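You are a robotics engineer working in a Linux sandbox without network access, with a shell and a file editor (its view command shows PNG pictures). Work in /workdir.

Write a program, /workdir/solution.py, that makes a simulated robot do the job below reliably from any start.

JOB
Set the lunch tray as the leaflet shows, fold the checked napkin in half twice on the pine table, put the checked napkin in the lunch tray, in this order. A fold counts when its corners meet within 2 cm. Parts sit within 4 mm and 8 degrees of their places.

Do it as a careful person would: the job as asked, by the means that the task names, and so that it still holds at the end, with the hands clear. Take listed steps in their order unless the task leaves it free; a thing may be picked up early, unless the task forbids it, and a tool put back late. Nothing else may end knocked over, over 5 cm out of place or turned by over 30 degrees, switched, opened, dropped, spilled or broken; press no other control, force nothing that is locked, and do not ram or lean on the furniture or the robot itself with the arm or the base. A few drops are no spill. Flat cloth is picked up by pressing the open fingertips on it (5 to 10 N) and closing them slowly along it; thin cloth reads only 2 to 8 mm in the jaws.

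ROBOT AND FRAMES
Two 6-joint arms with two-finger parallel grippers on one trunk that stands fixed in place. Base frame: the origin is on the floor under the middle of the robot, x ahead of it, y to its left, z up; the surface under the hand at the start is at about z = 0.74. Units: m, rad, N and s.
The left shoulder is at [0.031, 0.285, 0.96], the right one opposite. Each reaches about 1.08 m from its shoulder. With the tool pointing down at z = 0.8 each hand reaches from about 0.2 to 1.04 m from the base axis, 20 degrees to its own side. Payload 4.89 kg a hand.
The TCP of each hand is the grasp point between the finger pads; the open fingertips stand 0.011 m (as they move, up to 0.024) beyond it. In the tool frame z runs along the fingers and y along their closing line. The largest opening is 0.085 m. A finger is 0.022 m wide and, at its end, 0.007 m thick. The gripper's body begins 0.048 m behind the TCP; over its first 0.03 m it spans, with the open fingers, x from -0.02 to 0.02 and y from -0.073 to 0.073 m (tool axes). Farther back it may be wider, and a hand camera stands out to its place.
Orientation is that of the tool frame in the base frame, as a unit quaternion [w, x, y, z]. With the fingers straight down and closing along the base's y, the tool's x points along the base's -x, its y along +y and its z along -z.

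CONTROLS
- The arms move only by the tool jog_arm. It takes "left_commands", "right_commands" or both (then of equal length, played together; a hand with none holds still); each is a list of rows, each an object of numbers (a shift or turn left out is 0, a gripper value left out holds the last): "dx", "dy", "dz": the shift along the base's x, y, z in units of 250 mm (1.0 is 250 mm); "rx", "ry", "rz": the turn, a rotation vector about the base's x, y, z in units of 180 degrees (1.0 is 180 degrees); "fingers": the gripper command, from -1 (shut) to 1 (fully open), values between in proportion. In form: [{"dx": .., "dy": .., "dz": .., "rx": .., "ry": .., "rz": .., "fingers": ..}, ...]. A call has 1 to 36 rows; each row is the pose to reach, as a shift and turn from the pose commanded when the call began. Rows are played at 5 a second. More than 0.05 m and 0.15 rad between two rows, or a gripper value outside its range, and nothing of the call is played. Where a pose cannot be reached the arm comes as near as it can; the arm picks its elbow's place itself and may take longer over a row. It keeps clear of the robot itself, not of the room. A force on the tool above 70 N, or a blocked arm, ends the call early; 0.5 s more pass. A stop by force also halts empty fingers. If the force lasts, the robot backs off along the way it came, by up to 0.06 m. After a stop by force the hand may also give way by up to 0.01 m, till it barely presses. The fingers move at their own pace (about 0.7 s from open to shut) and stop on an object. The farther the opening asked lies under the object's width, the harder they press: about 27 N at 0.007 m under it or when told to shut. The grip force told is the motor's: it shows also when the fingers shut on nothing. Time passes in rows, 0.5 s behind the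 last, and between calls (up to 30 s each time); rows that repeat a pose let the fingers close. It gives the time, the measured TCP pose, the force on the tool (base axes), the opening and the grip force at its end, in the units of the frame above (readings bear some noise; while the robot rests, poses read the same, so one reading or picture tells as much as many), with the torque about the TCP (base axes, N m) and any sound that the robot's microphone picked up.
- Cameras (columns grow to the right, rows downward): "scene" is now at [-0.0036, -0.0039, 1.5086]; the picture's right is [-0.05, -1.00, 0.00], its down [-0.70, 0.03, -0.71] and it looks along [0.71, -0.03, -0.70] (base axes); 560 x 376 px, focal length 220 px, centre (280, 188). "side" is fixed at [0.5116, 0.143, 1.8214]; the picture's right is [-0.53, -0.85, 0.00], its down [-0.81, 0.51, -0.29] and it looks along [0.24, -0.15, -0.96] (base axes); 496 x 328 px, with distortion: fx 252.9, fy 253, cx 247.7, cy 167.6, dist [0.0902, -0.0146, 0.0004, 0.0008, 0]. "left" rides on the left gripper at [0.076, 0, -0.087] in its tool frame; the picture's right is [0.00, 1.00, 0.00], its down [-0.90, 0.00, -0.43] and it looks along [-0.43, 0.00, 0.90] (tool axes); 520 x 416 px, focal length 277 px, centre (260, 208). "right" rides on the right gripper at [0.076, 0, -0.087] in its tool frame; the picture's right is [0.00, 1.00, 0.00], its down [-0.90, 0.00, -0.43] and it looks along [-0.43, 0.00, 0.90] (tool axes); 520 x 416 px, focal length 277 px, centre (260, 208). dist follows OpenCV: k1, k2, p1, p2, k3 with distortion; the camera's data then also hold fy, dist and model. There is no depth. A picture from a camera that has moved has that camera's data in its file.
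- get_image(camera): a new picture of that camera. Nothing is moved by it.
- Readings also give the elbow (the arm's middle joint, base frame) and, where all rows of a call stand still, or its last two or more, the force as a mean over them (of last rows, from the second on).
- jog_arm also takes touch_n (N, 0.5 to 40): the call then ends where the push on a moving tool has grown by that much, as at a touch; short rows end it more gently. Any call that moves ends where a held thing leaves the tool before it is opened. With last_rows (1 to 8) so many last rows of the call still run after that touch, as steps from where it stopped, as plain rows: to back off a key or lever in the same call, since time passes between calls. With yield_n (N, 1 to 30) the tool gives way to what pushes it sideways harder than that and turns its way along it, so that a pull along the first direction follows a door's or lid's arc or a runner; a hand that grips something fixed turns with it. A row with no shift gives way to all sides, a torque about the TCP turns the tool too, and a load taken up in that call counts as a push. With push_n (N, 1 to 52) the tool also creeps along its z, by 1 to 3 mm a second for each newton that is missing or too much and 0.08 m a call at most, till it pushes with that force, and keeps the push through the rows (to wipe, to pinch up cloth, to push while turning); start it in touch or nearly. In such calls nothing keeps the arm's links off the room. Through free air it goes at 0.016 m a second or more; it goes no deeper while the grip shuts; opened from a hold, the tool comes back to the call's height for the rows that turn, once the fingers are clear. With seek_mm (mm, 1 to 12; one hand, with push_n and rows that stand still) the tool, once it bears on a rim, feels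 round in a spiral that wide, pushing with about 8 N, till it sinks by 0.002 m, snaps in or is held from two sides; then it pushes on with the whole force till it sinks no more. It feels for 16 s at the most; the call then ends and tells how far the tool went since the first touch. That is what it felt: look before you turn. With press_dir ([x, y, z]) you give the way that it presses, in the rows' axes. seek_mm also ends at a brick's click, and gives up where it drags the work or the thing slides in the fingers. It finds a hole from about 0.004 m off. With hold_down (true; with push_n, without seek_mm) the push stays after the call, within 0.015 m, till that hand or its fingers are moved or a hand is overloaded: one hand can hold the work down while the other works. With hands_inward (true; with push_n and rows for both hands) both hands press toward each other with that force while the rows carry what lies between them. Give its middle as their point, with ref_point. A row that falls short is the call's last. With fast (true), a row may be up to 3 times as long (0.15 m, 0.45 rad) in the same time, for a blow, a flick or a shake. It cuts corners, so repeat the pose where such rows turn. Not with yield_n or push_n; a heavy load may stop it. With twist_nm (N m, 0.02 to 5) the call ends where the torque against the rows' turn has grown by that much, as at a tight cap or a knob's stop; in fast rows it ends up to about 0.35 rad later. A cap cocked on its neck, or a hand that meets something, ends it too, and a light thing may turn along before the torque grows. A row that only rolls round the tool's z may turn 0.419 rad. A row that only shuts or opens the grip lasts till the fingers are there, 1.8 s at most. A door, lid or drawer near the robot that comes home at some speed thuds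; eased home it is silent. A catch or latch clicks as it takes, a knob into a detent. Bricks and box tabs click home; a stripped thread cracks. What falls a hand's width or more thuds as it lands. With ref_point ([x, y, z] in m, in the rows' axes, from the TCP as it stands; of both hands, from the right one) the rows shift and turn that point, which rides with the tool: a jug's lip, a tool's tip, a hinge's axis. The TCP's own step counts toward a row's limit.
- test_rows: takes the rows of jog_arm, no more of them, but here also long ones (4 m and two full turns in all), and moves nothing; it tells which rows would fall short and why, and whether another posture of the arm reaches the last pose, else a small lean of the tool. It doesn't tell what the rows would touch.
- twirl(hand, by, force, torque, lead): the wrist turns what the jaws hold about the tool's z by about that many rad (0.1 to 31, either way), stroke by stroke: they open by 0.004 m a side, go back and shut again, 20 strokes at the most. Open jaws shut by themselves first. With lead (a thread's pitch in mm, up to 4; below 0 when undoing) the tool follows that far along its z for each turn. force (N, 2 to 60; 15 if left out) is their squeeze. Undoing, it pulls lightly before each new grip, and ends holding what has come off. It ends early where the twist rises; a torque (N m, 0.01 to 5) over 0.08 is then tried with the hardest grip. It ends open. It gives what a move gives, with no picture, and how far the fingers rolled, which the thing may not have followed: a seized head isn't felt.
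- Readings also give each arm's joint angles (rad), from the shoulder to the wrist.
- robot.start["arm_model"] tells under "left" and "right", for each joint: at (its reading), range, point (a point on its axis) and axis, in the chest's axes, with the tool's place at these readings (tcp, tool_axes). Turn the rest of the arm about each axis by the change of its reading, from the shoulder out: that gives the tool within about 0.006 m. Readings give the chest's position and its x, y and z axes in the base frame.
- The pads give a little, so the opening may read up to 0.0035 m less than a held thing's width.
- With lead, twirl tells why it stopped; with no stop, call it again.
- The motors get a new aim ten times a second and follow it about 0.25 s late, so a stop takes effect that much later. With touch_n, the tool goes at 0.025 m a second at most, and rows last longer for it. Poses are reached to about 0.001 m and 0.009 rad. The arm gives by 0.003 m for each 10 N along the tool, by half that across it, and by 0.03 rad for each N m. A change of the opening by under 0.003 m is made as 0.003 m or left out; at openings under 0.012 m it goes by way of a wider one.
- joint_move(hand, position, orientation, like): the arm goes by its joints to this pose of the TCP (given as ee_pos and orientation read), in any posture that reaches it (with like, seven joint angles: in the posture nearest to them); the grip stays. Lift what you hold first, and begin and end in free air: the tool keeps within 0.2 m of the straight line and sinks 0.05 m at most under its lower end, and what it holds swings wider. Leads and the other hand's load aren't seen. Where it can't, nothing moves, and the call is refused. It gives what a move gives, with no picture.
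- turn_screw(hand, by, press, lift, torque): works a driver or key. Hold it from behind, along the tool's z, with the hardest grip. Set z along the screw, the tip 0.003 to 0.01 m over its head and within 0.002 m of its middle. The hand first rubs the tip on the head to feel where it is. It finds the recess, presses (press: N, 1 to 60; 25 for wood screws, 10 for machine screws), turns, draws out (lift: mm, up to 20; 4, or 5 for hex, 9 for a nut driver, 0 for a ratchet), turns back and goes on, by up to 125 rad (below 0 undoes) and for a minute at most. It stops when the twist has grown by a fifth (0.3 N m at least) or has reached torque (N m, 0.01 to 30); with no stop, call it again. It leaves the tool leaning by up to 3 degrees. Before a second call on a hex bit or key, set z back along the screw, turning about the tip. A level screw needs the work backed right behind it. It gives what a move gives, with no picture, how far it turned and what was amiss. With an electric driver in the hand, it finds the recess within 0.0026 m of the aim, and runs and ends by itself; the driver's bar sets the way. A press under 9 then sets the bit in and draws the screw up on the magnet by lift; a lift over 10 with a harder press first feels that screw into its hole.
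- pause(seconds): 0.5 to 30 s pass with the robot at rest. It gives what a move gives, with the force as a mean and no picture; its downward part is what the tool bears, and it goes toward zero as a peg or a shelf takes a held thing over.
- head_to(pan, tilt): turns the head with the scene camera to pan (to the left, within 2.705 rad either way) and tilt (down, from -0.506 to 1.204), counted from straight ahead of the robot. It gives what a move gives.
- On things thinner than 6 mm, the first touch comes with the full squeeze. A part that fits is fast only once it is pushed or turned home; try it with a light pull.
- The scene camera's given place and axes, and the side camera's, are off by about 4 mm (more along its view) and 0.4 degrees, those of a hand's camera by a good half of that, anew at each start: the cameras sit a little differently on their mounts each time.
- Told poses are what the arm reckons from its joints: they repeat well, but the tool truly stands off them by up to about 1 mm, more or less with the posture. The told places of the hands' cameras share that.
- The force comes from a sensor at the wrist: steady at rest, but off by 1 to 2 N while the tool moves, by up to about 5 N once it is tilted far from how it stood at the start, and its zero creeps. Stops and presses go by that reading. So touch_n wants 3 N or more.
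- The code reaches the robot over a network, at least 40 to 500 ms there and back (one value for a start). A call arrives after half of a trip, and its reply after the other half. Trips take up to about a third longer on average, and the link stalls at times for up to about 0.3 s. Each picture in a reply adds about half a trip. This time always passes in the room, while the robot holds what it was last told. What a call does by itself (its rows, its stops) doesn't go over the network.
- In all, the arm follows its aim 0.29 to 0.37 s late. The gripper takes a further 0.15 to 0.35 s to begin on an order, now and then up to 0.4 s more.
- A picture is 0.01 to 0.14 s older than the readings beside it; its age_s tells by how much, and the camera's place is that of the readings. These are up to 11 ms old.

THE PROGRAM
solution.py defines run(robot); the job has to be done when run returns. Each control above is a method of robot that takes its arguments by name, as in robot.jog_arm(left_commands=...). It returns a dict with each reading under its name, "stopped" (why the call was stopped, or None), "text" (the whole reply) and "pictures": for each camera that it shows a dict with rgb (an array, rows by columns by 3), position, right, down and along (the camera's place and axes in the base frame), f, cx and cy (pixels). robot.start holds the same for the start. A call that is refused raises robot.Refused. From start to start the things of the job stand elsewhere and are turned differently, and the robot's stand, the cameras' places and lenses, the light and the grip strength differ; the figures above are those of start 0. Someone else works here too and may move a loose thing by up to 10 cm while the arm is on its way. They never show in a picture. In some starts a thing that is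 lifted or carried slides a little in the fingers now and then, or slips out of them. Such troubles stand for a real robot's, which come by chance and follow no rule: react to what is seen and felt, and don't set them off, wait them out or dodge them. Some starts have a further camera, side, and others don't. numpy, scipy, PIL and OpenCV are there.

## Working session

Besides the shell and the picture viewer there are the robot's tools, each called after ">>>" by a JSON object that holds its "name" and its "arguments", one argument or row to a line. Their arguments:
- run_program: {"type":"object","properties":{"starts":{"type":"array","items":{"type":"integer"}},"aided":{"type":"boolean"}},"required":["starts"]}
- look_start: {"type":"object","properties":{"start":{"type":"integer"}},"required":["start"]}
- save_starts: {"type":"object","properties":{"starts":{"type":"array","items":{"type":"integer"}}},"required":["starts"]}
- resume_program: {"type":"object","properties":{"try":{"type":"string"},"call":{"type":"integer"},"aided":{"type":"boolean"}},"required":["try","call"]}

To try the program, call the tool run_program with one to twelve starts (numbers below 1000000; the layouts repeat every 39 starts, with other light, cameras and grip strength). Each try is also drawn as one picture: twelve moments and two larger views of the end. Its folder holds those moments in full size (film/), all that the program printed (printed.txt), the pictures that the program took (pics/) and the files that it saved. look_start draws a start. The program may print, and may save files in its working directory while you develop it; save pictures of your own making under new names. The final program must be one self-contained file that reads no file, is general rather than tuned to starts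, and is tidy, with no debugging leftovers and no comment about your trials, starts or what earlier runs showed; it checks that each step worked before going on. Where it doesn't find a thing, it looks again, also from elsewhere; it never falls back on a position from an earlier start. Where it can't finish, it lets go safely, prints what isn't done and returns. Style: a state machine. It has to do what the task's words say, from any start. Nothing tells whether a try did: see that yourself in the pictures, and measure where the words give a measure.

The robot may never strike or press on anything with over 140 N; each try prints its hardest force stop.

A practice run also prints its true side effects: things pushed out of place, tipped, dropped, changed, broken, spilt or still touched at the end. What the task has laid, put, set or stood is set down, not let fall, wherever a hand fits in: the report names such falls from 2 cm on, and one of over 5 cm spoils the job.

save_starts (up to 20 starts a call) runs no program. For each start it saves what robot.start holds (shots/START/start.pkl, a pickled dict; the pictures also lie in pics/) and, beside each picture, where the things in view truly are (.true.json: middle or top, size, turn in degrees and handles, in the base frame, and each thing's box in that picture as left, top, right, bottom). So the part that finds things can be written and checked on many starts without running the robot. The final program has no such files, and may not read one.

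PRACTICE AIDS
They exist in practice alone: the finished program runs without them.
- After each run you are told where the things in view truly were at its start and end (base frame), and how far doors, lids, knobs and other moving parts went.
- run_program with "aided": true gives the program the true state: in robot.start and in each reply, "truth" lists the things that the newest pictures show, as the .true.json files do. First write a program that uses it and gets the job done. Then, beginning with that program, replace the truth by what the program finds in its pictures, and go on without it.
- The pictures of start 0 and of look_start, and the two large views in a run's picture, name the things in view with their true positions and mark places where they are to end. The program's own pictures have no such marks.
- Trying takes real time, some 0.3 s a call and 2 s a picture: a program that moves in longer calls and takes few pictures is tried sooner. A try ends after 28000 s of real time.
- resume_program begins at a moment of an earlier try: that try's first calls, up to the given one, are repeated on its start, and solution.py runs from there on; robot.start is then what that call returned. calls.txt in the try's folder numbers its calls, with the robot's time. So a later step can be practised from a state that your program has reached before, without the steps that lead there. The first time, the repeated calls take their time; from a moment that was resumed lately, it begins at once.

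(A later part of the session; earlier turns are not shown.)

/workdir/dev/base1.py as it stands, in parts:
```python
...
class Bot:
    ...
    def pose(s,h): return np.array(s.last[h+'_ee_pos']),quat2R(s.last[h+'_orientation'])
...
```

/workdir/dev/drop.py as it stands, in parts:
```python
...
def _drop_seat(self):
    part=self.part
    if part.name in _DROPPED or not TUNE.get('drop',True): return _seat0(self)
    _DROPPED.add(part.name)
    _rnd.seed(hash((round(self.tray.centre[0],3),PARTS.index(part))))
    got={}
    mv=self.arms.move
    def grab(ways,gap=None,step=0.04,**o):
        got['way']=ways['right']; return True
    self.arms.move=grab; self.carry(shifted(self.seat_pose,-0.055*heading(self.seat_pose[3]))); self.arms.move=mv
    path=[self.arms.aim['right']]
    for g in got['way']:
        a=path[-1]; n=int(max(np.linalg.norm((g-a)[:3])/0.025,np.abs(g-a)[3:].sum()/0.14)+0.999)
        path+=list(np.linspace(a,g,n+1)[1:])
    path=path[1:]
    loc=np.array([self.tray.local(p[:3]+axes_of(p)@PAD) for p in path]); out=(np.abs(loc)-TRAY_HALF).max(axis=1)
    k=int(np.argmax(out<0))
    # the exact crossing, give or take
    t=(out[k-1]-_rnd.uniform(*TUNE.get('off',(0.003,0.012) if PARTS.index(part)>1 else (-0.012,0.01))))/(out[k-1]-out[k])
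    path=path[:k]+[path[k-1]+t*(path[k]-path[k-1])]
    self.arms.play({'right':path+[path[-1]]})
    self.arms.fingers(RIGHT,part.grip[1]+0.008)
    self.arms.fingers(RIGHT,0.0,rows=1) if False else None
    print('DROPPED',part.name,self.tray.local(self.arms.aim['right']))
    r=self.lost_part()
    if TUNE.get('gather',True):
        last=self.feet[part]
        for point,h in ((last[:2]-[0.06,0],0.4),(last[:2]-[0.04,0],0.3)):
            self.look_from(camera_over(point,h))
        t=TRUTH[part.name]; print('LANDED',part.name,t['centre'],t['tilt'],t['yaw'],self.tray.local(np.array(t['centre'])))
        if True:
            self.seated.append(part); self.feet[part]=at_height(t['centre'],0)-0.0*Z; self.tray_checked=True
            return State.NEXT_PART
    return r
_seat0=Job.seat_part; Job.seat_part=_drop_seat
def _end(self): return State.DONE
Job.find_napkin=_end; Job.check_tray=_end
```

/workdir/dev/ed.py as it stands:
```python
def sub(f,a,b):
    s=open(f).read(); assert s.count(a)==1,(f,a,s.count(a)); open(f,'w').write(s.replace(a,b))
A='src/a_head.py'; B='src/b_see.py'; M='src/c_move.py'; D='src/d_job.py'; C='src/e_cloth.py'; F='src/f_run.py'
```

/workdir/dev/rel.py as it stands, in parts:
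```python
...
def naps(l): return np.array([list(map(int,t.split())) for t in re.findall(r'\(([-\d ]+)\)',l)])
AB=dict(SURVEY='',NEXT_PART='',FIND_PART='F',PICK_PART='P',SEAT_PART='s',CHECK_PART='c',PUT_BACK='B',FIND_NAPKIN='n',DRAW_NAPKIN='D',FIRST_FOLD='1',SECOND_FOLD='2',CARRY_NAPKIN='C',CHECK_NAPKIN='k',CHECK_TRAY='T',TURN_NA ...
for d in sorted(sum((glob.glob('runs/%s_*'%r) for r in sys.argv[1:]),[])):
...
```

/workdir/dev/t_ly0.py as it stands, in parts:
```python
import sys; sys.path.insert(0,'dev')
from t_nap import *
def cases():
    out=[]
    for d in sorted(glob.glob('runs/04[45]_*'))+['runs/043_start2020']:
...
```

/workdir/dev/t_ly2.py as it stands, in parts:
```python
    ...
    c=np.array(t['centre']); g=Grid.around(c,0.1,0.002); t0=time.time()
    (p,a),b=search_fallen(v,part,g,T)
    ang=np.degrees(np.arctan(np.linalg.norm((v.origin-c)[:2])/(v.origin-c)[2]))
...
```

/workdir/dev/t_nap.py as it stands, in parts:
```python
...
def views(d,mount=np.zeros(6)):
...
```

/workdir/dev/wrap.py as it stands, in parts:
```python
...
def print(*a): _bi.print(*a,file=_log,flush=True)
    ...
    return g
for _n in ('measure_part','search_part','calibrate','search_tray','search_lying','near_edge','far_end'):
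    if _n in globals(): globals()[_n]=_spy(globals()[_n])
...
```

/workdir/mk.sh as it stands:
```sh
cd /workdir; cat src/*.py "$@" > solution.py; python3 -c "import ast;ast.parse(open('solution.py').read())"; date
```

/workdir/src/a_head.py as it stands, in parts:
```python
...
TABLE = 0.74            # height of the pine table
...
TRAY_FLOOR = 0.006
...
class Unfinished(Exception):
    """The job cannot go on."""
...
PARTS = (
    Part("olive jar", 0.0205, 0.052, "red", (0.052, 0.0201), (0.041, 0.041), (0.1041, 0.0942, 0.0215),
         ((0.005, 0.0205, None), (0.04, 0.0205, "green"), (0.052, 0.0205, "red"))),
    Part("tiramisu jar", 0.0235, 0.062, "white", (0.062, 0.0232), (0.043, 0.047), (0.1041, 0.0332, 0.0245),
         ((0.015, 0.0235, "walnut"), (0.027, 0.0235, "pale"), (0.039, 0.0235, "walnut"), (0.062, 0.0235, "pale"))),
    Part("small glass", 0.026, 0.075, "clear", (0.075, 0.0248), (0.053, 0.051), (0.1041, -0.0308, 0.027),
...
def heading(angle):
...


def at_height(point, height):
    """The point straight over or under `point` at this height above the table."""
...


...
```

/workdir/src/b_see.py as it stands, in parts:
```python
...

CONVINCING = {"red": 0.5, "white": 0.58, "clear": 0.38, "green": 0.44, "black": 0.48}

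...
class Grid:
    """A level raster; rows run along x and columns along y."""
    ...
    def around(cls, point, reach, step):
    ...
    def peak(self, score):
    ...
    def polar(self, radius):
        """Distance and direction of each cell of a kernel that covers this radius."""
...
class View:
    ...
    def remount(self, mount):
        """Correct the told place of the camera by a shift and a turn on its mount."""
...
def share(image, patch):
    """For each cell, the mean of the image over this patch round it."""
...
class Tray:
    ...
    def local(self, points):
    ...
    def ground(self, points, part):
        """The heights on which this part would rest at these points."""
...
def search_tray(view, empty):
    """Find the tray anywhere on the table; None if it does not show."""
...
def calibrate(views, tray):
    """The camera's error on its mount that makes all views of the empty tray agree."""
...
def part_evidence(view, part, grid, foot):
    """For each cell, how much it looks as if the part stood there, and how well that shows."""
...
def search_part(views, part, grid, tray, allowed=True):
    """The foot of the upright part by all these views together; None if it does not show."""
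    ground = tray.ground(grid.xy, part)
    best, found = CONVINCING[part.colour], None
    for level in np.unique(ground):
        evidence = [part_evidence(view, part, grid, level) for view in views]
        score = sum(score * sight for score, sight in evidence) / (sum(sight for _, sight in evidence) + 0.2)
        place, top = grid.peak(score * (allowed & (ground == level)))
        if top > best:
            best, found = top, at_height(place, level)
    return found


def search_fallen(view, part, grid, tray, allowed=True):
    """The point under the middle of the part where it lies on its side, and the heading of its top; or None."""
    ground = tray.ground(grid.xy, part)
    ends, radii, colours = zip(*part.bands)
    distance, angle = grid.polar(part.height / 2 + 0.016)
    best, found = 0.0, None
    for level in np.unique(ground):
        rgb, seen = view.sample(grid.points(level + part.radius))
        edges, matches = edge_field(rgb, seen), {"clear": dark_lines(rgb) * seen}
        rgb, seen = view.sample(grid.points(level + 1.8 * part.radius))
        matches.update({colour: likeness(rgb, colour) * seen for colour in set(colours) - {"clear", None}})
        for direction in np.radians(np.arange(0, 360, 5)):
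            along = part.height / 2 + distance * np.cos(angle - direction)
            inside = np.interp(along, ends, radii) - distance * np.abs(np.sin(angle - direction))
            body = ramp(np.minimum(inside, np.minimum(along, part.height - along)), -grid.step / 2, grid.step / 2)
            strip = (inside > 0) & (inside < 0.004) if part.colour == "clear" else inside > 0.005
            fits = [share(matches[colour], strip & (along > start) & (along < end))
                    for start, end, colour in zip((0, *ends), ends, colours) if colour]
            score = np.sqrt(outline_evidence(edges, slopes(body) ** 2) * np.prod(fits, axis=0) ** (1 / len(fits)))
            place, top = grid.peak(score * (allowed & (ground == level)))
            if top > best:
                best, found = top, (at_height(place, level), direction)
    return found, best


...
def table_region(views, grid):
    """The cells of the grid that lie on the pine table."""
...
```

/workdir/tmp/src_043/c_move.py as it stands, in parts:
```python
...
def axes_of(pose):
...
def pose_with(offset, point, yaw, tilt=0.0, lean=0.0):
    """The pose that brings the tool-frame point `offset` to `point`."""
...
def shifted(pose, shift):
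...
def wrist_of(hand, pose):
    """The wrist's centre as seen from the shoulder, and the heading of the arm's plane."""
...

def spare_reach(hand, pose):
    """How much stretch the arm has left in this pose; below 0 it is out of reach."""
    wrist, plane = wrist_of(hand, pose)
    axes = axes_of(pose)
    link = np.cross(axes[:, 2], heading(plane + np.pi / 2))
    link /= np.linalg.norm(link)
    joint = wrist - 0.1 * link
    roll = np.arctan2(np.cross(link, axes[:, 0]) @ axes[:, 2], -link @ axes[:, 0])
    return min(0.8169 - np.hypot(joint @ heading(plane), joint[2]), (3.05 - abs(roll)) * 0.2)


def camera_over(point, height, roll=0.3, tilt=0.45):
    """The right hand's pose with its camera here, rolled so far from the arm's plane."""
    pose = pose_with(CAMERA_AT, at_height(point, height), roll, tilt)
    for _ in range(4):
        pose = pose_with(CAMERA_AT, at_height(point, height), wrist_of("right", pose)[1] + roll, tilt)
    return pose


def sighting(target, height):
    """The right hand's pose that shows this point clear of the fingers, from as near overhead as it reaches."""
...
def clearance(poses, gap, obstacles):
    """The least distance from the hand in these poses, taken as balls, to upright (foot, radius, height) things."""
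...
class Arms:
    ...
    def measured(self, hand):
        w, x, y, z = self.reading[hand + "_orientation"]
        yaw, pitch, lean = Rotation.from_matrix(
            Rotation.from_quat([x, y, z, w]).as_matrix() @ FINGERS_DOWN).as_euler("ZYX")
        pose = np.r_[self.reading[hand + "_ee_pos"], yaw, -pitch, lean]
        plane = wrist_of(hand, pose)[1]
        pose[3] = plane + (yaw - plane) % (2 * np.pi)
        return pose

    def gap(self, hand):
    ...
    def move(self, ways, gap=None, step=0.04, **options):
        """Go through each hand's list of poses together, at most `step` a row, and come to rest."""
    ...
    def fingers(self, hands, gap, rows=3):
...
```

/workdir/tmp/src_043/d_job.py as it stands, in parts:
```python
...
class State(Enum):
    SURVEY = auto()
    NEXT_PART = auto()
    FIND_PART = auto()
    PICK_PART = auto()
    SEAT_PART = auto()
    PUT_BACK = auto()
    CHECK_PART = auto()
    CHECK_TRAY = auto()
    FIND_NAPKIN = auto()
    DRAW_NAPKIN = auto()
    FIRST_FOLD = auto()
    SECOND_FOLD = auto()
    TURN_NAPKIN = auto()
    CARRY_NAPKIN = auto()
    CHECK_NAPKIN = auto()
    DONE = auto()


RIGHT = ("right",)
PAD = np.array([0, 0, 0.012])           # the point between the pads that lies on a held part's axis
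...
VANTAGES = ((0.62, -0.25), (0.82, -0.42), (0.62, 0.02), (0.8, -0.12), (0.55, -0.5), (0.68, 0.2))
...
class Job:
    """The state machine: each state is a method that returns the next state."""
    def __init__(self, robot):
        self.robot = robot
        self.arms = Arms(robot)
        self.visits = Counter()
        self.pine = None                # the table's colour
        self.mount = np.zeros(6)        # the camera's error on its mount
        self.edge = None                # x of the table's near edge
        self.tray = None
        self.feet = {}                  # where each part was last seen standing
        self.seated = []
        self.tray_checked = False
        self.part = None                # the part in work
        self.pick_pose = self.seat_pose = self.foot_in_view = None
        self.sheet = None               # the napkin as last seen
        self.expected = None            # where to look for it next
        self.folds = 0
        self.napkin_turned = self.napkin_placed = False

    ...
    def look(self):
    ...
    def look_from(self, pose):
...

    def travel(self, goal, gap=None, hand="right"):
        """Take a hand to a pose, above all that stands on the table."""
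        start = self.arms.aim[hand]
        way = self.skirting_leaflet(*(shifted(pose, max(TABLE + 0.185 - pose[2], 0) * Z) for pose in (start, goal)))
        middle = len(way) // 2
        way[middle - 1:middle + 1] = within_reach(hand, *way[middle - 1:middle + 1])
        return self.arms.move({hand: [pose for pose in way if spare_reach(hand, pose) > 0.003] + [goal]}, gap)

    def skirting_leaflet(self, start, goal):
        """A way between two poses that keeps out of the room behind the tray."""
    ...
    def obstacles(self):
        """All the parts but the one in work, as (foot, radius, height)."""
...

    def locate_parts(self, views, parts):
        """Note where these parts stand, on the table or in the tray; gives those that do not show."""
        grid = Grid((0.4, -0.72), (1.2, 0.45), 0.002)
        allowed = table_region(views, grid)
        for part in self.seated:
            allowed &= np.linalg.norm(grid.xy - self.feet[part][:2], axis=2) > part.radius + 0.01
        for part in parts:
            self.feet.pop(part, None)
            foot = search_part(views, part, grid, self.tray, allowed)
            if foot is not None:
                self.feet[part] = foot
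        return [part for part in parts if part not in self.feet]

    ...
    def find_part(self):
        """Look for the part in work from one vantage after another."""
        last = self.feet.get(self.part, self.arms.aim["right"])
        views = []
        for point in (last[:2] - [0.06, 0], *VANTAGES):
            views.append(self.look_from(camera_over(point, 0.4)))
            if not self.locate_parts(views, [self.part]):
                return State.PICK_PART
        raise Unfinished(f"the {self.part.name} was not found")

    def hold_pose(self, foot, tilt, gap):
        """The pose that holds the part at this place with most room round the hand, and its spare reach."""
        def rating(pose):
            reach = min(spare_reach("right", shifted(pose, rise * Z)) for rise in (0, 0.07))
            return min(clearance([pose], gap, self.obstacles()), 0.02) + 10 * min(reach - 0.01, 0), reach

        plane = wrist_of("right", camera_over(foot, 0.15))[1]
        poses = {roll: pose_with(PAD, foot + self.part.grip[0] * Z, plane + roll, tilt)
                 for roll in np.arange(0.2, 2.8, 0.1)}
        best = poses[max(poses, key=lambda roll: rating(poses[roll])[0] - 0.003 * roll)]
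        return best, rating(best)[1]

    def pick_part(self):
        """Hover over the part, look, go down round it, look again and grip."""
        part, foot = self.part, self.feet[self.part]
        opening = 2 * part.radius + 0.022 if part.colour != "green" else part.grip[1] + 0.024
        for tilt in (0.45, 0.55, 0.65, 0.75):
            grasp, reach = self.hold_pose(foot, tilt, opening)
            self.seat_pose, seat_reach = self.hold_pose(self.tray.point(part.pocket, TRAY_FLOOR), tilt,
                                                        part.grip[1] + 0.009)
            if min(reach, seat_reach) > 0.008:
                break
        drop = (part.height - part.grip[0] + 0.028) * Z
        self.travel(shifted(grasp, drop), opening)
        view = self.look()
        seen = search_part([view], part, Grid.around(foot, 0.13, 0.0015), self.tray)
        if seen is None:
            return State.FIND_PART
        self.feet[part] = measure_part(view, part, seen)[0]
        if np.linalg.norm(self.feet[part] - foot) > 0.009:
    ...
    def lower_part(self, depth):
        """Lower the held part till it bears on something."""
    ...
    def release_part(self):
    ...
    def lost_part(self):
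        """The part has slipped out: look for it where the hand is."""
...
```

```bash
cd /workdir && sed -i 's/    (p,a),b=search_fallen(v,part,g,T)/    f,b=search_fallen(v,part,g,T); p,a=f or (c,0)/' dev/t_ly2.py && python3 dev/t_ly2.py
```

```text
044_4 olive  tilt 0 h0.4 ang10 lying 0.00 up 0.73 [ 0.   0.  20.5] da 88  0.7s
044_4 olive  tilt 0 h0.3 ang10 lying 0.00 up 0.72 [ 0.   0.  20.5] da 88  0.7s
045_10 olive  tilt 0 h0.4 ang11 lying 0.00 up 0.73 [ 0.   0.  20.5] da 57  0.9s
045_10 olive  tilt 0 h0.3 ang11 lying 0.00 up 0.74 [ 0.   0.  20.5] da 57  0.9s
044_0 olive  tilt 90 h0.4 ang17 lying 0.54 up 0.19 [ 2.   0.  -0.5] da 0  0.9s
044_0 olive  tilt 90 h0.3 ang19 lying 0.57 up 0.21 [ 0.   0.  -0.5] da 0  0.9s
044_1 olive  tilt 90 h0.4 ang 2 lying 0.50 up 0.18 [-2.   0.  -0.5] da 0  0.9s
044_1 olive  tilt 90 h0.3 ang 1 lying 0.53 up 0.19 [-2.   0.  -0.5] da 0  0.9s
044_2 olive  tilt 90 h0.4 ang 4 lying 0.63 up 0.23 [-2.   0.  -0.5] da 0  0.7s
044_2 olive  tilt 90 h0.3 ang 2 lying 0.64 up 0.23 [-2.   0.  -0.5] da 0  0.7s
044_3 olive  tilt 90 h0.4 ang 3 lying 0.57 up 0.19 [-2.   0.  -0.5] da 0  0.9s
044_3 olive  tilt 90 h0.3 ang 0 lying 0.58 up 0.21 [-2.   0.  -0.5] da 0  0.9s
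044_5 olive  tilt 90 h0.4 ang17 lying 0.55 up 0.24 [ 2.   0.  -0.5] da 3  0.7s
044_5 olive  tilt 90 h0.3 ang19 lying 0.58 up 0.24 [ 0.  -2.  -0.5] da -2  0.7s
045_11 olive  tilt 90 h0.4 ang12 lying 0.62 up 0.23 [ 0.  -2.  -0.5] da 0  0.5s
045_11 olive  tilt 90 h0.3 ang13 lying 0.60 up 0.25 [ 0.  -2.  -0.5] da 0  0.5s
045_12 olive  tilt 90 h0.4 ang20 lying 0.50 up 0.20 [ 2.   0.  -0.5] da 1  1.0s
045_12 olive  tilt 90 h0.3 ang23 lying 0.53 up 0.20 [-2.   0.  -0.5] da 1  0.9s
045_13 olive  tilt 90 h0.4 ang 3 lying 0.56 up 0.19 [-2.  -4.  -0.5] da 0  0.8s
045_13 olive  tilt 90 h0.3 ang 2 lying 0.55 up 0.22 [-2.  -2.  -0.5] da 0  0.8s
045_6 olive  tilt 90 h0.4 ang16 lying 0.54 up 0.19 [ 4.   0.  -0.5] da -1  1.0s
045_6 olive  tilt 90 h0.3 ang17 lying 0.56 up 0.20 [ 2.   0.  -0.5] da -1  1.0s
045_7 olive  tilt 90 h0.4 ang 2 lying 0.61 up 0.19 [-2.   0.  -0.5] da 0  0.9s
045_7 olive  tilt 90 h0.3 ang 1 lying 0.62 up 0.23 [-2.   0.  -0.5] da 0  1.0s
045_8 olive  tilt 90 h0.4 ang12 lying 0.58 up 0.18 [ 0.  -2.  -0.5] da 0  0.7s
045_8 olive  tilt 90 h0.3 ang13 lying 0.57 up 0.23 [ 0.  -2.  -0.5] da 0  0.7s
045_9 olive  tilt 90 h0.4 ang 9 lying 0.52 up 0.16 [-2.  -2.  -0.5] da 3  0.5s
045_9 olive  tilt 90 h0.3 ang10 lying 0.51 up 0.15 [-2.  -2.  -0.5] da -2  0.5s
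044_0 tirami tilt 0 h0.4 ang11 lying 0.33 up 0.81 [12.   8.  -7.8] da 76 REV 1.5s
044_0 tirami tilt 0 h0.3 ang11 lying 0.35 up 0.81 [14.   6.  -7.8] da 81 REV 1.6s
044_1 tirami tilt 0 h0.4 ang10 lying 0.39 up 0.82 [14.   6.  -7.5] da -7  1.2s
044_1 tirami tilt 0 h0.3 ang10 lying 0.40 up 0.81 [14.   6.  -7.5] da -7  1.2s
044_2 tirami tilt 0 h0.4 ang11 lying 0.35 up 0.82 [18.  -2.  -7.8] da 17 REV 1.5s
044_2 tirami tilt 0 h0.3 ang10 lying 0.36 up 0.81 [12.   4.  -7.8] da 57 REV 1.5s
045_11 tirami tilt 0 h0.4 ang11 lying 0.33 up 0.81 [12.   6.  -7.5] da -86  1.1s
045_11 tirami tilt 0 h0.3 ang11 lying 0.33 up 0.81 [14.   6.  -7.5] da 89  1.1s
045_13 tirami tilt 0 h0.4 ang11 lying 0.34 up 0.80 [12.   2.  -7.8] da 5 REV 1.5s
045_13 tirami tilt 0 h0.3 ang10 lying 0.33 up 0.81 [14.   2.  -7.8] da 5 REV 1.5s
045_7 tirami tilt 0 h0.4 ang11 lying 0.39 up 0.82 [12.   6.  -7.5] da -10  1.1s
045_7 tirami tilt 0 h0.3 ang11 lying 0.40 up 0.82 [ 14.   16.  -25.5] da 75 REV 1.1s
045_9 tirami tilt 7 h0.4 ang11 lying 0.31 up 0.80 [ 6.  -6.  -5.8] da -25 REV 1.5s
045_9 tirami tilt 7 h0.3 ang11 lying 0.32 up 0.80 [ 6.  -6.  -5.8] da -25 REV 1.5s
044_3 tirami tilt 90 h0.4 ang17 lying 0.67 up 0.39 [ 2.   0.  -0.5] da 0  1.1s
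044_3 tirami tilt 90 h0.3 ang19 lying 0.66 up 0.40 [ 0.   0.  -0.5] da 0  1.2s
044_5 tirami tilt 90 h0.4 ang 2 lying 0.75 up 0.41 [ 0.   0.  -0.5] da 0  1.5s
044_5 tirami tilt 90 h0.3 ang 1 lying 0.73 up 0.39 [-2.   0.  -0.5] da 0  1.5s
045_10 tirami tilt 90 h0.4 ang11 lying 0.72 up 0.35 [ 0.  -2.  -0.5] da -1  1.5s
045_10 tirami tilt 90 h0.3 ang14 lying 0.69 up 0.35 [ 0.  -2.  -0.5] da -1  1.5s
045_12 tirami tilt 90 h0.4 ang 2 lying 0.71 up 0.34 [-2.  -2.  -0.5] da 0  1.5s
045_12 tirami tilt 90 h0.3 ang 2 lying 0.69 up 0.34 [-2.  -2.  -0.5] da 0  1.5s
045_6 tirami tilt 90 h0.4 ang 2 lying 0.75 up 0.36 [ 0.   0.  -0.5] da 0  1.1s
045_6 tirami tilt 90 h0.3 ang 1 lying 0.73 up 0.38 [-2.   0.  -0.5] da 0  1.1s
045_8 tirami tilt 90 h0.4 ang17 lying 0.65 up 0.40 [ 2.   0.  -0.5] da 0  1.1s
045_8 tirami tilt 90 h0.3 ang19 lying 0.66 up 0.40 [ 0.   0.  -0.5] da 0  1.1s
044_3 small  tilt 0 h0.4 ang11 lying 0.43 up 0.47 [ 56.  74. -33.] da 3  0.6s
044_3 small  tilt 0 h0.3 ang11 lying 0.42 up 0.46 [ 54.  74. -33.] da 3  0.6s
044_5 small  tilt 0 h0.4 ang11 lying 0.45 up 0.51 [ 36.  76. -33.] da 83  0.6s
044_5 small  tilt 0 h0.3 ang11 lying 0.45 up 0.41 [ 34.  76. -33.] da 83  0.6s
045_10 small  tilt 90 h0.4 ang14 lying 0.59 up 0.21 [ 0. -4.  0.] da -5  0.4s
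045_10 small  tilt 90 h0.3 ang16 lying 0.63 up 0.20 [ 0. -6.  0.] da -5  0.4s
045_11 small  tilt 90 h0.4 ang13 lying 0.59 up 0.23 [2. 0. 0.] da 5  0.4s
045_11 small  tilt 90 h0.3 ang15 lying 0.62 up 0.21 [ 2. -4.  0.] da 5  0.4s
045_13 small  tilt 90 h0.4 ang14 lying 0.58 up 0.24 [-2.  0.  0.] da -5  0.4s
045_13 small  tilt 90 h0.3 ang17 lying 0.58 up 0.22 [-2. -2.  0.] da -5  0.4s
045_6 small  tilt 90 h0.4 ang 1 lying 0.38 up 0.26 [88.   6.  27.7] da -90  0.8s
045_6 small  tilt 90 h0.3 ang 5 lying 0.46 up 0.26 [-6.  0.  0.] da 0  0.8s
045_7 small  tilt 90 h0.4 ang14 lying 0.55 up 0.22 [0. 2. 0.] da 0  0.4s
045_7 small  tilt 90 h0.3 ang17 lying 0.58 up 0.19 [0. 2. 0.] da 0  0.4s
045_8 small  tilt 90 h0.4 ang14 lying 0.58 up 0.25 [ 0. -2.  0.] da -5  0.4s
045_8 small  tilt 90 h0.3 ang17 lying 0.58 up 0.21 [0. 2. 0.] da 0  0.4s
045_9 small  tilt 90 h0.4 ang15 lying 0.51 up 0.24 [ 0. -4.  0.] da 5  0.4s
045_9 small  tilt 90 h0.3 ang18 lying 0.58 up 0.22 [ 0. -4.  0.] da 5  0.4s
045_7 lemona tilt 0 h0.4 ang 6 lying 0.03 up 0.66 [  6.  10. -45.] da 22 REV 0.8s
045_7 lemona tilt 0 h0.3 ang 6 lying 0.04 up 0.55 [ 12.  -4. -45.] da -48 REV 0.8s
045_8 lemona tilt 0 h0.4 ang11 lying 0.04 up 0.69 [  8.  14. -45.] da 77 REV 1.7s
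045_8 lemona tilt 0 h0.3 ang11 lying 0.04 up 0.66 [  8.  14. -45.] da 82 REV 1.7s
045_10 lemona tilt 90 h0.4 ang14 lying 0.66 up 0.27 [2. 0. 0.] da -2  0.8s
045_10 lemona tilt 90 h0.3 ang16 lying 0.68 up 0.38 [ 2. -2.  0.] da 3  0.8s
045_11 lemona tilt 90 h0.4 ang21 lying 0.61 up 0.31 [ 0. -2.  0.] da 2  0.4s
045_11 lemona tilt 90 h0.3 ang25 lying 0.60 up 0.29 [ 2. -2.  0.] da 2  0.4s
045_12 lemona tilt 90 h0.4 ang16 lying 0.70 up 0.29 [0. 0. 0.] da 0  0.8s
045_12 lemona tilt 90 h0.3 ang19 lying 0.68 up 0.30 [ 0. -2.  0.] da 0  0.8s
045_13 lemona tilt 90 h0.4 ang11 lying 0.66 up 0.36 [ 0. -2.  0.] da 2  0.8s
045_13 lemona tilt 90 h0.3 ang16 lying 0.52 up 0.38 [ 0. -2.  0.] da 2  0.8s
045_6 lemona tilt 90 h0.4 ang16 lying 0.69 up 0.32 [0. 0. 0.] da 0  0.8s
045_6 lemona tilt 90 h0.3 ang20 lying 0.71 up 0.30 [0. 0. 0.] da 0  0.8s
045_9 lemona tilt 90 h0.4 ang24 lying 0.60 up 0.31 [-2.  0.  0.] da -1  0.4s
045_9 lemona tilt 90 h0.3 ang29 lying 0.58 up 0.32 [-8.  2.  0.] da 4  0.4s
045_12 salt c tilt 92 h0.4 ang18 lying 0.96 up 0.62 [0.  0.  0.7] da 0  0.7s
045_12 salt c tilt 92 h0.3 ang20 lying 0.96 up 0.63 [2.  0.  0.7] da 0  0.7s
045_13 salt c tilt 141 h0.4 ang 2 lying 0.79 up 0.72 [  0.  -2. -12.] da 44  1.0s
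045_13 salt c tilt 141 h0.3 ang 3 lying 0.73 up 0.76 [  0.  -2. -12.] da 44  1.0s
045_6 salt c tilt 92 h0.4 ang14 lying 0.97 up 0.64 [0. 0. 1.] da -4  0.7s
045_6 salt c tilt 92 h0.3 ang16 lying 0.96 up 0.61 [0. 0. 1.] da -4  0.7s
045_7 salt c tilt 92 h0.4 ang 7 lying 0.96 up 0.63 [0. 0. 1.] da -3  0.7s
045_7 salt c tilt 92 h0.3 ang 7 lying 0.96 up 0.61 [0. 0. 1.] da -3  0.7s
045_8 salt c tilt 92 h0.4 ang 6 lying 0.96 up 0.62 [ 0. -2.  1.] da 1  0.7s
045_8 salt c tilt 92 h0.3 ang 6 lying 0.95 up 0.59 [ 0. -2.  1.] da 1  0.7s
045_9 salt c tilt 92 h0.4 ang13 lying 0.96 up 0.65 [ 0. -2.  1.] da -1  0.7s
045_9 salt c tilt 92 h0.3 ang15 lying 0.96 up 0.63 [ 0. -2.  1.] da -1  0.7s
045_9 pepper tilt 7 h0.4 ang13 lying 0.48 up 0.51 [ 16.  -2. -77.] da -68  0.9s
045_9 pepper tilt 7 h0.3 ang13 lying 0.56 up 0.53 [ 26.   8. -95.] da -83 REV 0.9s
045_12 pepper tilt 92 h0.4 ang 7 lying 0.61 up 0.38 [-2. -2.  1.] da -13  1.0s
045_12 pepper tilt 92 h0.3 ang 7 lying 0.64 up 0.42 [-2. -2.  1.] da -18  1.0s
045_6 pepper tilt 92 h0.4 ang 8 lying 0.75 up 0.43 [0. 0. 1.] da -2  1.0s
045_6 pepper tilt 92 h0.3 ang 9 lying 0.78 up 0.45 [-2.  0.  1.] da -2  1.0s
```

```bash
cd /workdir && python3 - <<'E'
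import sys; sys.path.insert(0,'dev')
from ed import *
sub(B,'''            along = part.height / 2 + distance * np.cos(angle - direction)
            inside = np.interp(along, ends, radii) - distance * np.abs(np.sin(angle - direction))
''','''            along, across = part.height / 2 + distance * np.cos(angle - direction), distance * np.sin(angle - direction)
            inside = np.interp(along, ends, radii) - np.abs(across)
''')
sub(B,'''            strip = (inside > 0) & (inside < 0.004) if part.colour == "clear" else inside > 0.005
            fits = [share(matches[colour], strip & (along > start) & (along < end))
                    for start, end, colour in zip((0, *ends), ends, colours) if colour]
''','''            strips = [inside > 0.005]
            if part.colour == "clear":          # glass shows only as a dark line down each side
                strips = [(np.abs(inside - 0.002) < 0.002) & (side * across > 0) for side in (1, -1)]
            fits = [share(matches[colour], strip & (along > start) & (along < end))
                    for start, end, colour in zip((0, *ends), ends, colours) if colour for strip in strips]
''')
E
python3 dev/t_ly2.py | grep small
cat > dev/t_ly3.py <<'E'
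import sys,time; sys.path.insert(0,'dev')
from t_nap import *
def upscore(v,part,g,T):
    gr=T.ground(g.xy,part); return max((lambda s,w:(s*w/(w+0.2)*(gr==l)).max())(*part_evidence(v,part,g,l)) for l in np.unique(gr))
res={}
for d in sorted(glob.glob('runs/045_*'))[:6]+sorted(glob.glob('runs/043_*'))[:4]:
    sh,V=views(d); T=search_tray(V[0],PARTS); m,T=calibrate(V[:5],T)
    for s,v in list(zip(sh,V))[2:5]:
        v.remount(m)
        for part in PARTS[1:]:
            if part.name not in s['T']: continue
            c=np.array(s['T'][part.name]['centre']); ang=np.degrees(np.arctan(np.linalg.norm((v.origin-c)[:2])/(v.origin-c)[2]))
            if ang>33 or part.colour=='green': continue
            g=Grid.around(c,0.07,0.002); f,b=search_fallen(v,part,g,T)
            res.setdefault(part.name,[]).append((round(ang),round(b,2),round(float(upscore(v,part,g,T)),2)))
for k,r in res.items(): print(k,sorted(r))
E
python3 dev/t_ly3.py
```

```text
044_3 small  tilt 0 h0.4 ang11 lying 0.30 up 0.47 [ 58.   18.  -11.3] da 28 REV 0.8s
044_3 small  tilt 0 h0.3 ang11 lying 0.23 up 0.46 [-36.   26.  -11.3] da -22  0.8s
044_5 small  tilt 0 h0.4 ang11 lying 0.29 up 0.51 [ 18.    2.  -11.3] da -7 REV 0.8s
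044_5 small  tilt 0 h0.3 ang11 lying 0.37 up 0.41 [ 74.   80.  -11.3] da 88  0.8s
045_10 small  tilt 90 h0.4 ang14 lying 0.58 up 0.21 [ 2. -4.  0.] da 5  0.6s
045_10 small  tilt 90 h0.3 ang16 lying 0.62 up 0.20 [ 0. -6.  0.] da -5  0.6s
045_11 small  tilt 90 h0.4 ang13 lying 0.59 up 0.23 [2. 0. 0.] da 5  0.6s
045_11 small  tilt 90 h0.3 ang15 lying 0.62 up 0.21 [ 2. -4.  0.] da 5  0.6s
045_13 small  tilt 90 h0.4 ang14 lying 0.58 up 0.24 [-2.  0.  0.] da -5  0.6s
045_13 small  tilt 90 h0.3 ang17 lying 0.58 up 0.22 [-2.  0.  0.] da -5  0.6s
045_6 small  tilt 90 h0.4 ang 1 lying 0.33 up 0.26 [2. 0. 0.] da 0  1.2s
045_6 small  tilt 90 h0.3 ang 5 lying 0.46 up 0.26 [-6.  0.  0.] da 0  1.2s
045_7 small  tilt 90 h0.4 ang14 lying 0.55 up 0.22 [0. 2. 0.] da 0  0.6s
045_7 small  tilt 90 h0.3 ang17 lying 0.58 up 0.19 [0. 2. 0.] da 0  0.6s
045_8 small  tilt 90 h0.4 ang14 lying 0.57 up 0.25 [ 0. -2.  0.] da -5  0.6s
045_8 small  tilt 90 h0.3 ang17 lying 0.58 up 0.21 [0. 2. 0.] da 0  0.6s
045_9 small  tilt 90 h0.4 ang15 lying 0.51 up 0.24 [ 0. -4.  0.] da 5  0.6s
045_9 small  tilt 90 h0.3 ang18 lying 0.57 up 0.22 [ 0. -4.  0.] da 5  0.6s
salt cellar [(2, 0.42, 0.81), (6, 0.5, 0.81), (9, 0.44, 0.81), (11, 0.48, 0.81), (12, 0.53, 0.79), (14, 0.55, 0.81), (15, 0.56, 0.78), (15, 0.56, 0.79), (18, 0.52, 0.79), (20, 0.31, 0.48), (20, 0.61, 0.78), (21, 0.61, 0.78), (22, 0.24, 0.25), (22, 0.53, 0.64), (22, 0.64, 0.72), (23, 0.09, 0.07), (24, 0.64, 0.8), (27, 0.67, 0.78), (27, 0.75, 0.74), (27, 0.76, 0.78), (29, 0.59, 0.73), (30, 0.81, 0.75), (32, 0.74, 0.74), (32, 0.74, 0.78), (32, 0.76, 0.76), (33, 0.73, 0.74)]
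pepper pot [(2, 0.35, 0.64), (3, 0.29, 0.6), (5, 0.43, 0.7), (7, 0.36, 0.67), (11, 0.33, 0.58), (13, 0.39, 0.68), (15, 0.37, 0.56), (17, 0.47, 0.62), (19, 0.39, 0.67), (19, 0.41, 0.65), (20, 0.5, 0.67), (21, 0.43, 0.55), (22, 0.4, 0.44), (22, 0.49, 0.68), (25, 0.25, 0.25), (26, 0.51, 0.66), (28, 0.07, 0.13), (28, 0.49, 0.58), (28, 0.52, 0.64), (29, 0.38, 0.28), (29, 0.48, 0.5), (31, 0.0, 0.0), (32, 0.0, 0.0), (32, 0.16, 0.01), (33, 0.48, 0.59)]
tiramisu jar [(7, 0.24, 0.81), (15, 0.31, 0.79), (16, 0.22, 0.81), (18, 0.23, 0.59), (19, 0.28, 0.81), (23, 0.23, 0.8), (23, 0.27, 0.81), (23, 0.29, 0.82), (23, 0.32, 0.82), (24, 0.26, 0.74), (24, 0.26, 0.78), (24, 0.26, 0.81), (25, 0.31, 0.81), (31, 0.19, 0.8), (32, 0.19, 0.08)]
small glass [(6, 0.29, 0.51), (10, 0.31, 0.47), (10, 0.31, 0.56), (10, 0.33, 0.56), (13, 0.33, 0.53), (14, 0.27, 0.47), (15, 0.22, 0.43), (18, 0.25, 0.49), (18, 0.3, 0.55), (19, 0.3, 0.48), (20, 0.23, 0.16), (20, 0.33, 0.5), (23, 0.27, 0.47), (23, 0.3, 0.55), (25, 0.26, 0.4), (25, 0.41, 0.56), (26, 0.26, 0.48), (26, 0.39, 0.55), (27, 0.0, 0.02), (28, 0.22, 0.36), (29, 0.15, 0.1), (30, 0.0, 0.02), (30, 0.1, 0.1), (31, 0.25, 0.45), (33, 0.37, 0.47)]
```

```bash
cd /workdir && python3 - <<'E'
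import sys; sys.path.insert(0,'dev')
from ed import *
sub(B,'''"green": 0.44, "black": 0.48}''','''"green": 0.44, "black": 0.48, "fallen": 0.4}''')
sub(B,'''    """The point under the middle of the part where it lies on its side, and the heading of its top; or None."""
    ground = tray.ground(grid.xy, part)
    ends, radii, colours = zip(*part.bands)
    distance, angle = grid.polar(part.height / 2 + 0.016)
    best, found = 0.0, None
    for level in np.unique(ground):
''','''    """The point under the middle of the part and the heading of its top, if it looks fallen rather than upright."""
    ground = tray.ground(grid.xy, part)
    places = {level: allowed & (ground == level) for level in np.unique(ground)}
    upright = [(part_evidence(view, part, grid, level)[0] * places[level]).max() for level in places]
    best, found = max(CONVINCING["fallen"], *upright), None
    ends, radii, colours = zip(*part.bands)
    distance, angle = grid.polar(part.height / 2 + 0.016)
    for level in places:
''')
sub(B,'''grid.peak(score * (allowed & (ground == level)))
            if top > best:
                best, found = top, (at_height(place, level), direction)
    return found, best
''','''grid.peak(score * places[level])
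            if top > best:
                best, found = top, (at_height(place, level), direction)
    return found
''')
sub(M,'''def spare_reach(hand, pose):''','''def within_turn(hand, pose):
    """The same pose with its yaw within one turn from the arm's plane."""
    plane = wrist_of(hand, pose)[1]
    return np.r_[pose[:3], plane + (pose[3] - plane) % (2 * np.pi), pose[4:]]


def spare_reach(hand, pose):''')
sub(M,'''        pose = np.r_[self.reading[hand + "_ee_pos"], yaw, -pitch, lean]
        plane = wrist_of(hand, pose)[1]
        pose[3] = plane + (yaw - plane) % (2 * np.pi)
        return pose
''','''        return within_turn(hand, np.r_[self.reading[hand + "_ee_pos"], yaw, -pitch, lean])
''')
sub(D,'''    PICK_PART = auto()
''','''    RAISE_PART = auto()
    PICK_PART = auto()
''')
sub(D,'''        self.pick_pose = self.seat_pose = self.foot_in_view = None
''','''        self.fallen = None              # where it lies and the heading of its top, if it has fallen over
        self.pick_pose = self.seat_pose = self.foot_in_view = None
''')
sub(D,'''    def travel(self, goal, gap=None, hand="right"):
        """Take a hand to a pose, above all that stands on the table."""
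        start = self.arms.aim[hand]
        way = self.skirting_leaflet(*(shifted(pose, max(TABLE + 0.185 - pose[2], 0) * Z) for pose in (start, goal)))
''','''    def travel(self, goal, gap=None, hand="right", height=0.185):
        """Take a hand to a pose, above all that stands on the table."""
        start = self.arms.aim[hand]
        way = self.skirting_leaflet(*(shifted(pose, max(TABLE + height - pose[2], 0) * Z) for pose in (start, goal)))
''')
sub(D,'''    def locate_parts(self, views, parts):
        """Note where these parts stand, on the table or in the tray; gives those that do not show."""
        grid = Grid((0.4, -0.72), (1.2, 0.45), 0.002)
        allowed = table_region(views, grid)
        for part in self.seated:
            allowed &= np.linalg.norm(grid.xy - self.feet[part][:2], axis=2) > part.radius + 0.01
        for part in parts:
''','''    def vacant(self, views, grid):
        """The cells of the grid that lie on the table or the tray, apart from the seated parts."""
        allowed = table_region(views, grid)
        for part in self.seated:
            allowed &= np.linalg.norm(grid.xy - self.feet[part][:2], axis=2) > part.radius + 0.01
        return allowed

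    def locate_parts(self, views, parts):
        """Note where these parts stand, on the table or in the tray; gives those that do not show."""
        grid = Grid((0.4, -0.72), (1.2, 0.45), 0.002)
        allowed = self.vacant(views, grid)
        for part in parts:
''')
sub(D,'''        """Look for the part in work from one vantage after another."""
        last = self.feet.get(self.part, self.arms.aim["right"])
        views = []
        for point in (last[:2] - [0.06, 0], *VANTAGES):
            views.append(self.look_from(camera_over(point, 0.4)))
            if not self.locate_parts(views, [self.part]):
                return State.PICK_PART
        raise Unfinished(f"the {self.part.name} was not found")

    def hold_pose(self, foot, tilt, gap):
        """The pose that holds the part at this place with most room round the hand, and its spare reach."""
        def rating(pose):
            reach = min(spare_reach("right", shifted(pose, rise * Z)) for rise in (0, 0.07))
            return min(clearance([pose], gap, self.obstacles()), 0.02) + 10 * min(reach - 0.01, 0), reach

        plane = wrist_of("right", camera_over(foot, 0.15))[1]
        poses = {roll: pose_with(PAD, foot + self.part.grip[0] * Z, plane + roll, tilt)
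                 for roll in np.arange(0.2, 2.8, 0.1)}
        best = poses[max(poses, key=lambda roll: rating(poses[roll])[0] - 0.003 * roll)]
        return best, rating(best)[1]
''','''        """Look for the part in work from one vantage after another, and see from close by whether it stands."""
        part = self.part

        def fallen_near(point, reach, view):
            grid = Grid.around(point, reach, 0.002)
            return search_fallen(view, part, grid, self.tray, self.vacant([view], grid))

        views = []
        for point in (self.feet.get(part, self.arms.aim["right"])[:2] - [0.06, 0], *VANTAGES):
            views.append(self.look_from(camera_over(point, 0.4)))
            self.locate_parts(views, [part])
            place = self.feet[part] if part in self.feet else (fallen_near(point, 0.2, views[-1]) or [None])[0]
            if place is not None:
                self.fallen = fallen_near(place, 0.13, self.look_from(sighting(place, 0.3)))
                if self.fallen or part in self.feet:
                    return State.RAISE_PART if self.fallen else State.PICK_PART
        raise Unfinished(f"the {part.name} was not found")

    def rating(self, pose, gap, room=0.02):
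        """How good a pose is for holding a part: within reach, and with up to `room` round the hand."""
        return min(clearance([pose], gap, self.obstacles()), room) + 10 * min(lifting_reach(pose) - 0.01, 0)

    def raise_part(self):
        """Grip the fallen part across its side, turn it upright and stand it on a free spot by the table's edge."""
        part, (place, direction) = self.part, self.fallen
        hold, opening = min(part.height / 2, 0.05), 2 * part.radius + 0.02
        point = place + (hold - part.height / 2) * heading(direction) + max(part.radius, 0.019) * Z
        grasps = {(skew, tilt): within_turn("right", pose_with(PAD, point, direction + skew, tilt))
                  for skew in np.arange(-0.15, 0.16, 0.05) for tilt in (-0.42, -0.3)}
        grasp = grasps[max(grasps, key=lambda key: self.rating(grasps[key], opening, 0.005) - 0.02 * abs(key[0]) - 0.01 * key[1])]
        self.travel(shifted(grasp, 0.05 * Z), opening)
        if self.arms.move({"right": [grasp]}, step=0.008, touch_n=6):
            self.arms.fingers(RIGHT, 0.0)
        if abs(self.arms.gap("right") - 2 * part.radius) > 0.005:
            self.arms.fingers(RIGHT, opening)
            return self.lost_part()
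        stands = [within_turn("right", pose_with(PAD, at_height((self.edge + 0.06, y), hold), yaw, grasp[4] + np.pi / 2))
                  for y in self.tray.centre[1] + np.arange(-0.3, 0.11, 0.02) for yaw in np.arange(-0.6, 0.61, 0.15)]
        stand = max(stands, key=lambda pose: min(self.rating(pose, gap, 0.06) for gap in (0, opening))
                    - 0.002 * abs(pose[3] - grasp[3]))
        self.travel(shifted(stand, 0.015 * Z), height=0.21)
        if abs(self.arms.gap("right") - 2 * part.radius) > 0.005:
            return self.lost_part()
        self.lower_part(0.028)
        self.release_part()
        self.feet[part] = at_height(stand[:3] + axes_of(stand) @ PAD, 0)
        return State.PICK_PART

    def hold_pose(self, foot, tilt, gap):
        """The pose that holds the upright part at this place with most room round the hand."""
        plane = wrist_of("right", camera_over(foot, 0.15))[1]
        poses = [pose_with(PAD, foot + self.part.grip[0] * Z, plane + roll, tilt) for roll in np.arange(0.2, 2.8, 0.1)]
        return max(poses, key=lambda pose: self.rating(pose, gap) - 0.003 * pose[3])
''')
sub(D,'''            grasp, reach = self.hold_pose(foot, tilt, opening)
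            self.seat_pose, seat_reach = self.hold_pose(self.tray.point(part.pocket, TRAY_FLOOR), tilt,
                                                        part.grip[1] + 0.009)
            if min(reach, seat_reach) > 0.008:
''','''            grasp = self.hold_pose(foot, tilt, opening)
            self.seat_pose = self.hold_pose(self.tray.point(part.pocket, TRAY_FLOOR), tilt, part.grip[1] + 0.009)
            if min(lifting_reach(grasp), lifting_reach(self.seat_pose)) > 0.008:
''')
sub(M,'''def camera_over(point''','''def lifting_reach(pose):
    """The right arm's spare reach in this pose and on lifting a part from it."""
    return min(spare_reach("right", shifted(pose, rise * Z)) for rise in (0, 0.07))


def camera_over(point''')
sub('dev/wrap.py',"'search_lying'","'search_fallen'")
sub('dev/rel.py',"PICK_PART='P',","PICK_PART='P',RAISE_PART='R',")
s=open('dev/drop.py').read()
s=s.replace("TUNE.get('gather',True)","TUNE.get('gather',False)")
s=s.replace("    k=int(np.argmax(out<0))\n","    k=int(np.argmax(out<0))\n    if k==0: return _seat0(self)\n")
s=s.replace("    t=(out[k-1]-_rnd","    t=np.clip((out[k-1]-_rnd").replace("/(out[k-1]-out[k])\n","/(out[k-1]-out[k]),-1,1.5)\n")
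s=s.replace("    return r\n_seat0","    self.look(); t=TRUTH[part.name]; print('LANDED',part.name,t['centre'],t['tilt'],t['yaw'],self.tray.local(np.array(t['centre'])))\n    return r\n_seat0")
s=s.replace("Job.find_napkin=_end; Job.check_tray=_end","Job.find_napkin=_end")
s=s.replace("hash((round(self.tray.centre[0],3),PARTS.index(part)))","int(1e4*self.robot.start['left_ee_pos'][0])*10+PARTS.index(part)")
open('dev/drop.py','w').write(s)
E
cat dev/drop.py | sed -n 15,30p; sh mk.sh dev/wrap.py dev/drop.py
```

```text
    path=[self.arms.aim['right']]
    for g in got['way']:
        a=path[-1]; n=int(max(np.linalg.norm((g-a)[:3])/0.025,np.abs(g-a)[3:].sum()/0.14)+0.999)
        path+=list(np.linspace(a,g,n+1)[1:])
    path=path[1:]
    loc=np.array([self.tray.local(p[:3]+axes_of(p)@PAD) for p in path]); out=(np.abs(loc)-TRAY_HALF).max(axis=1)
    k=int(np.argmax(out<0))
    if k==0: return _seat0(self)
    # the exact crossing, give or take
    t=np.clip((out[k-1]-_rnd.uniform(*TUNE.get('off',(0.003,0.012) if PARTS.index(part)>1 else (-0.012,0.01))))/(out[k-1]-out[k]),-1,1.5)
    path=path[:k]+[path[k-1]+t*(path[k]-path[k-1])]
    self.arms.play({'right':path+[path[-1]]})
    self.arms.fingers(RIGHT,part.grip[1]+0.008)
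    self.arms.fingers(RIGHT,0.0,rows=1) if False else None
    print('DROPPED',part.name,self.tray.local(self.arms.aim['right']))
    r=self.lost_part()
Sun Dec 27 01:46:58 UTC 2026
```

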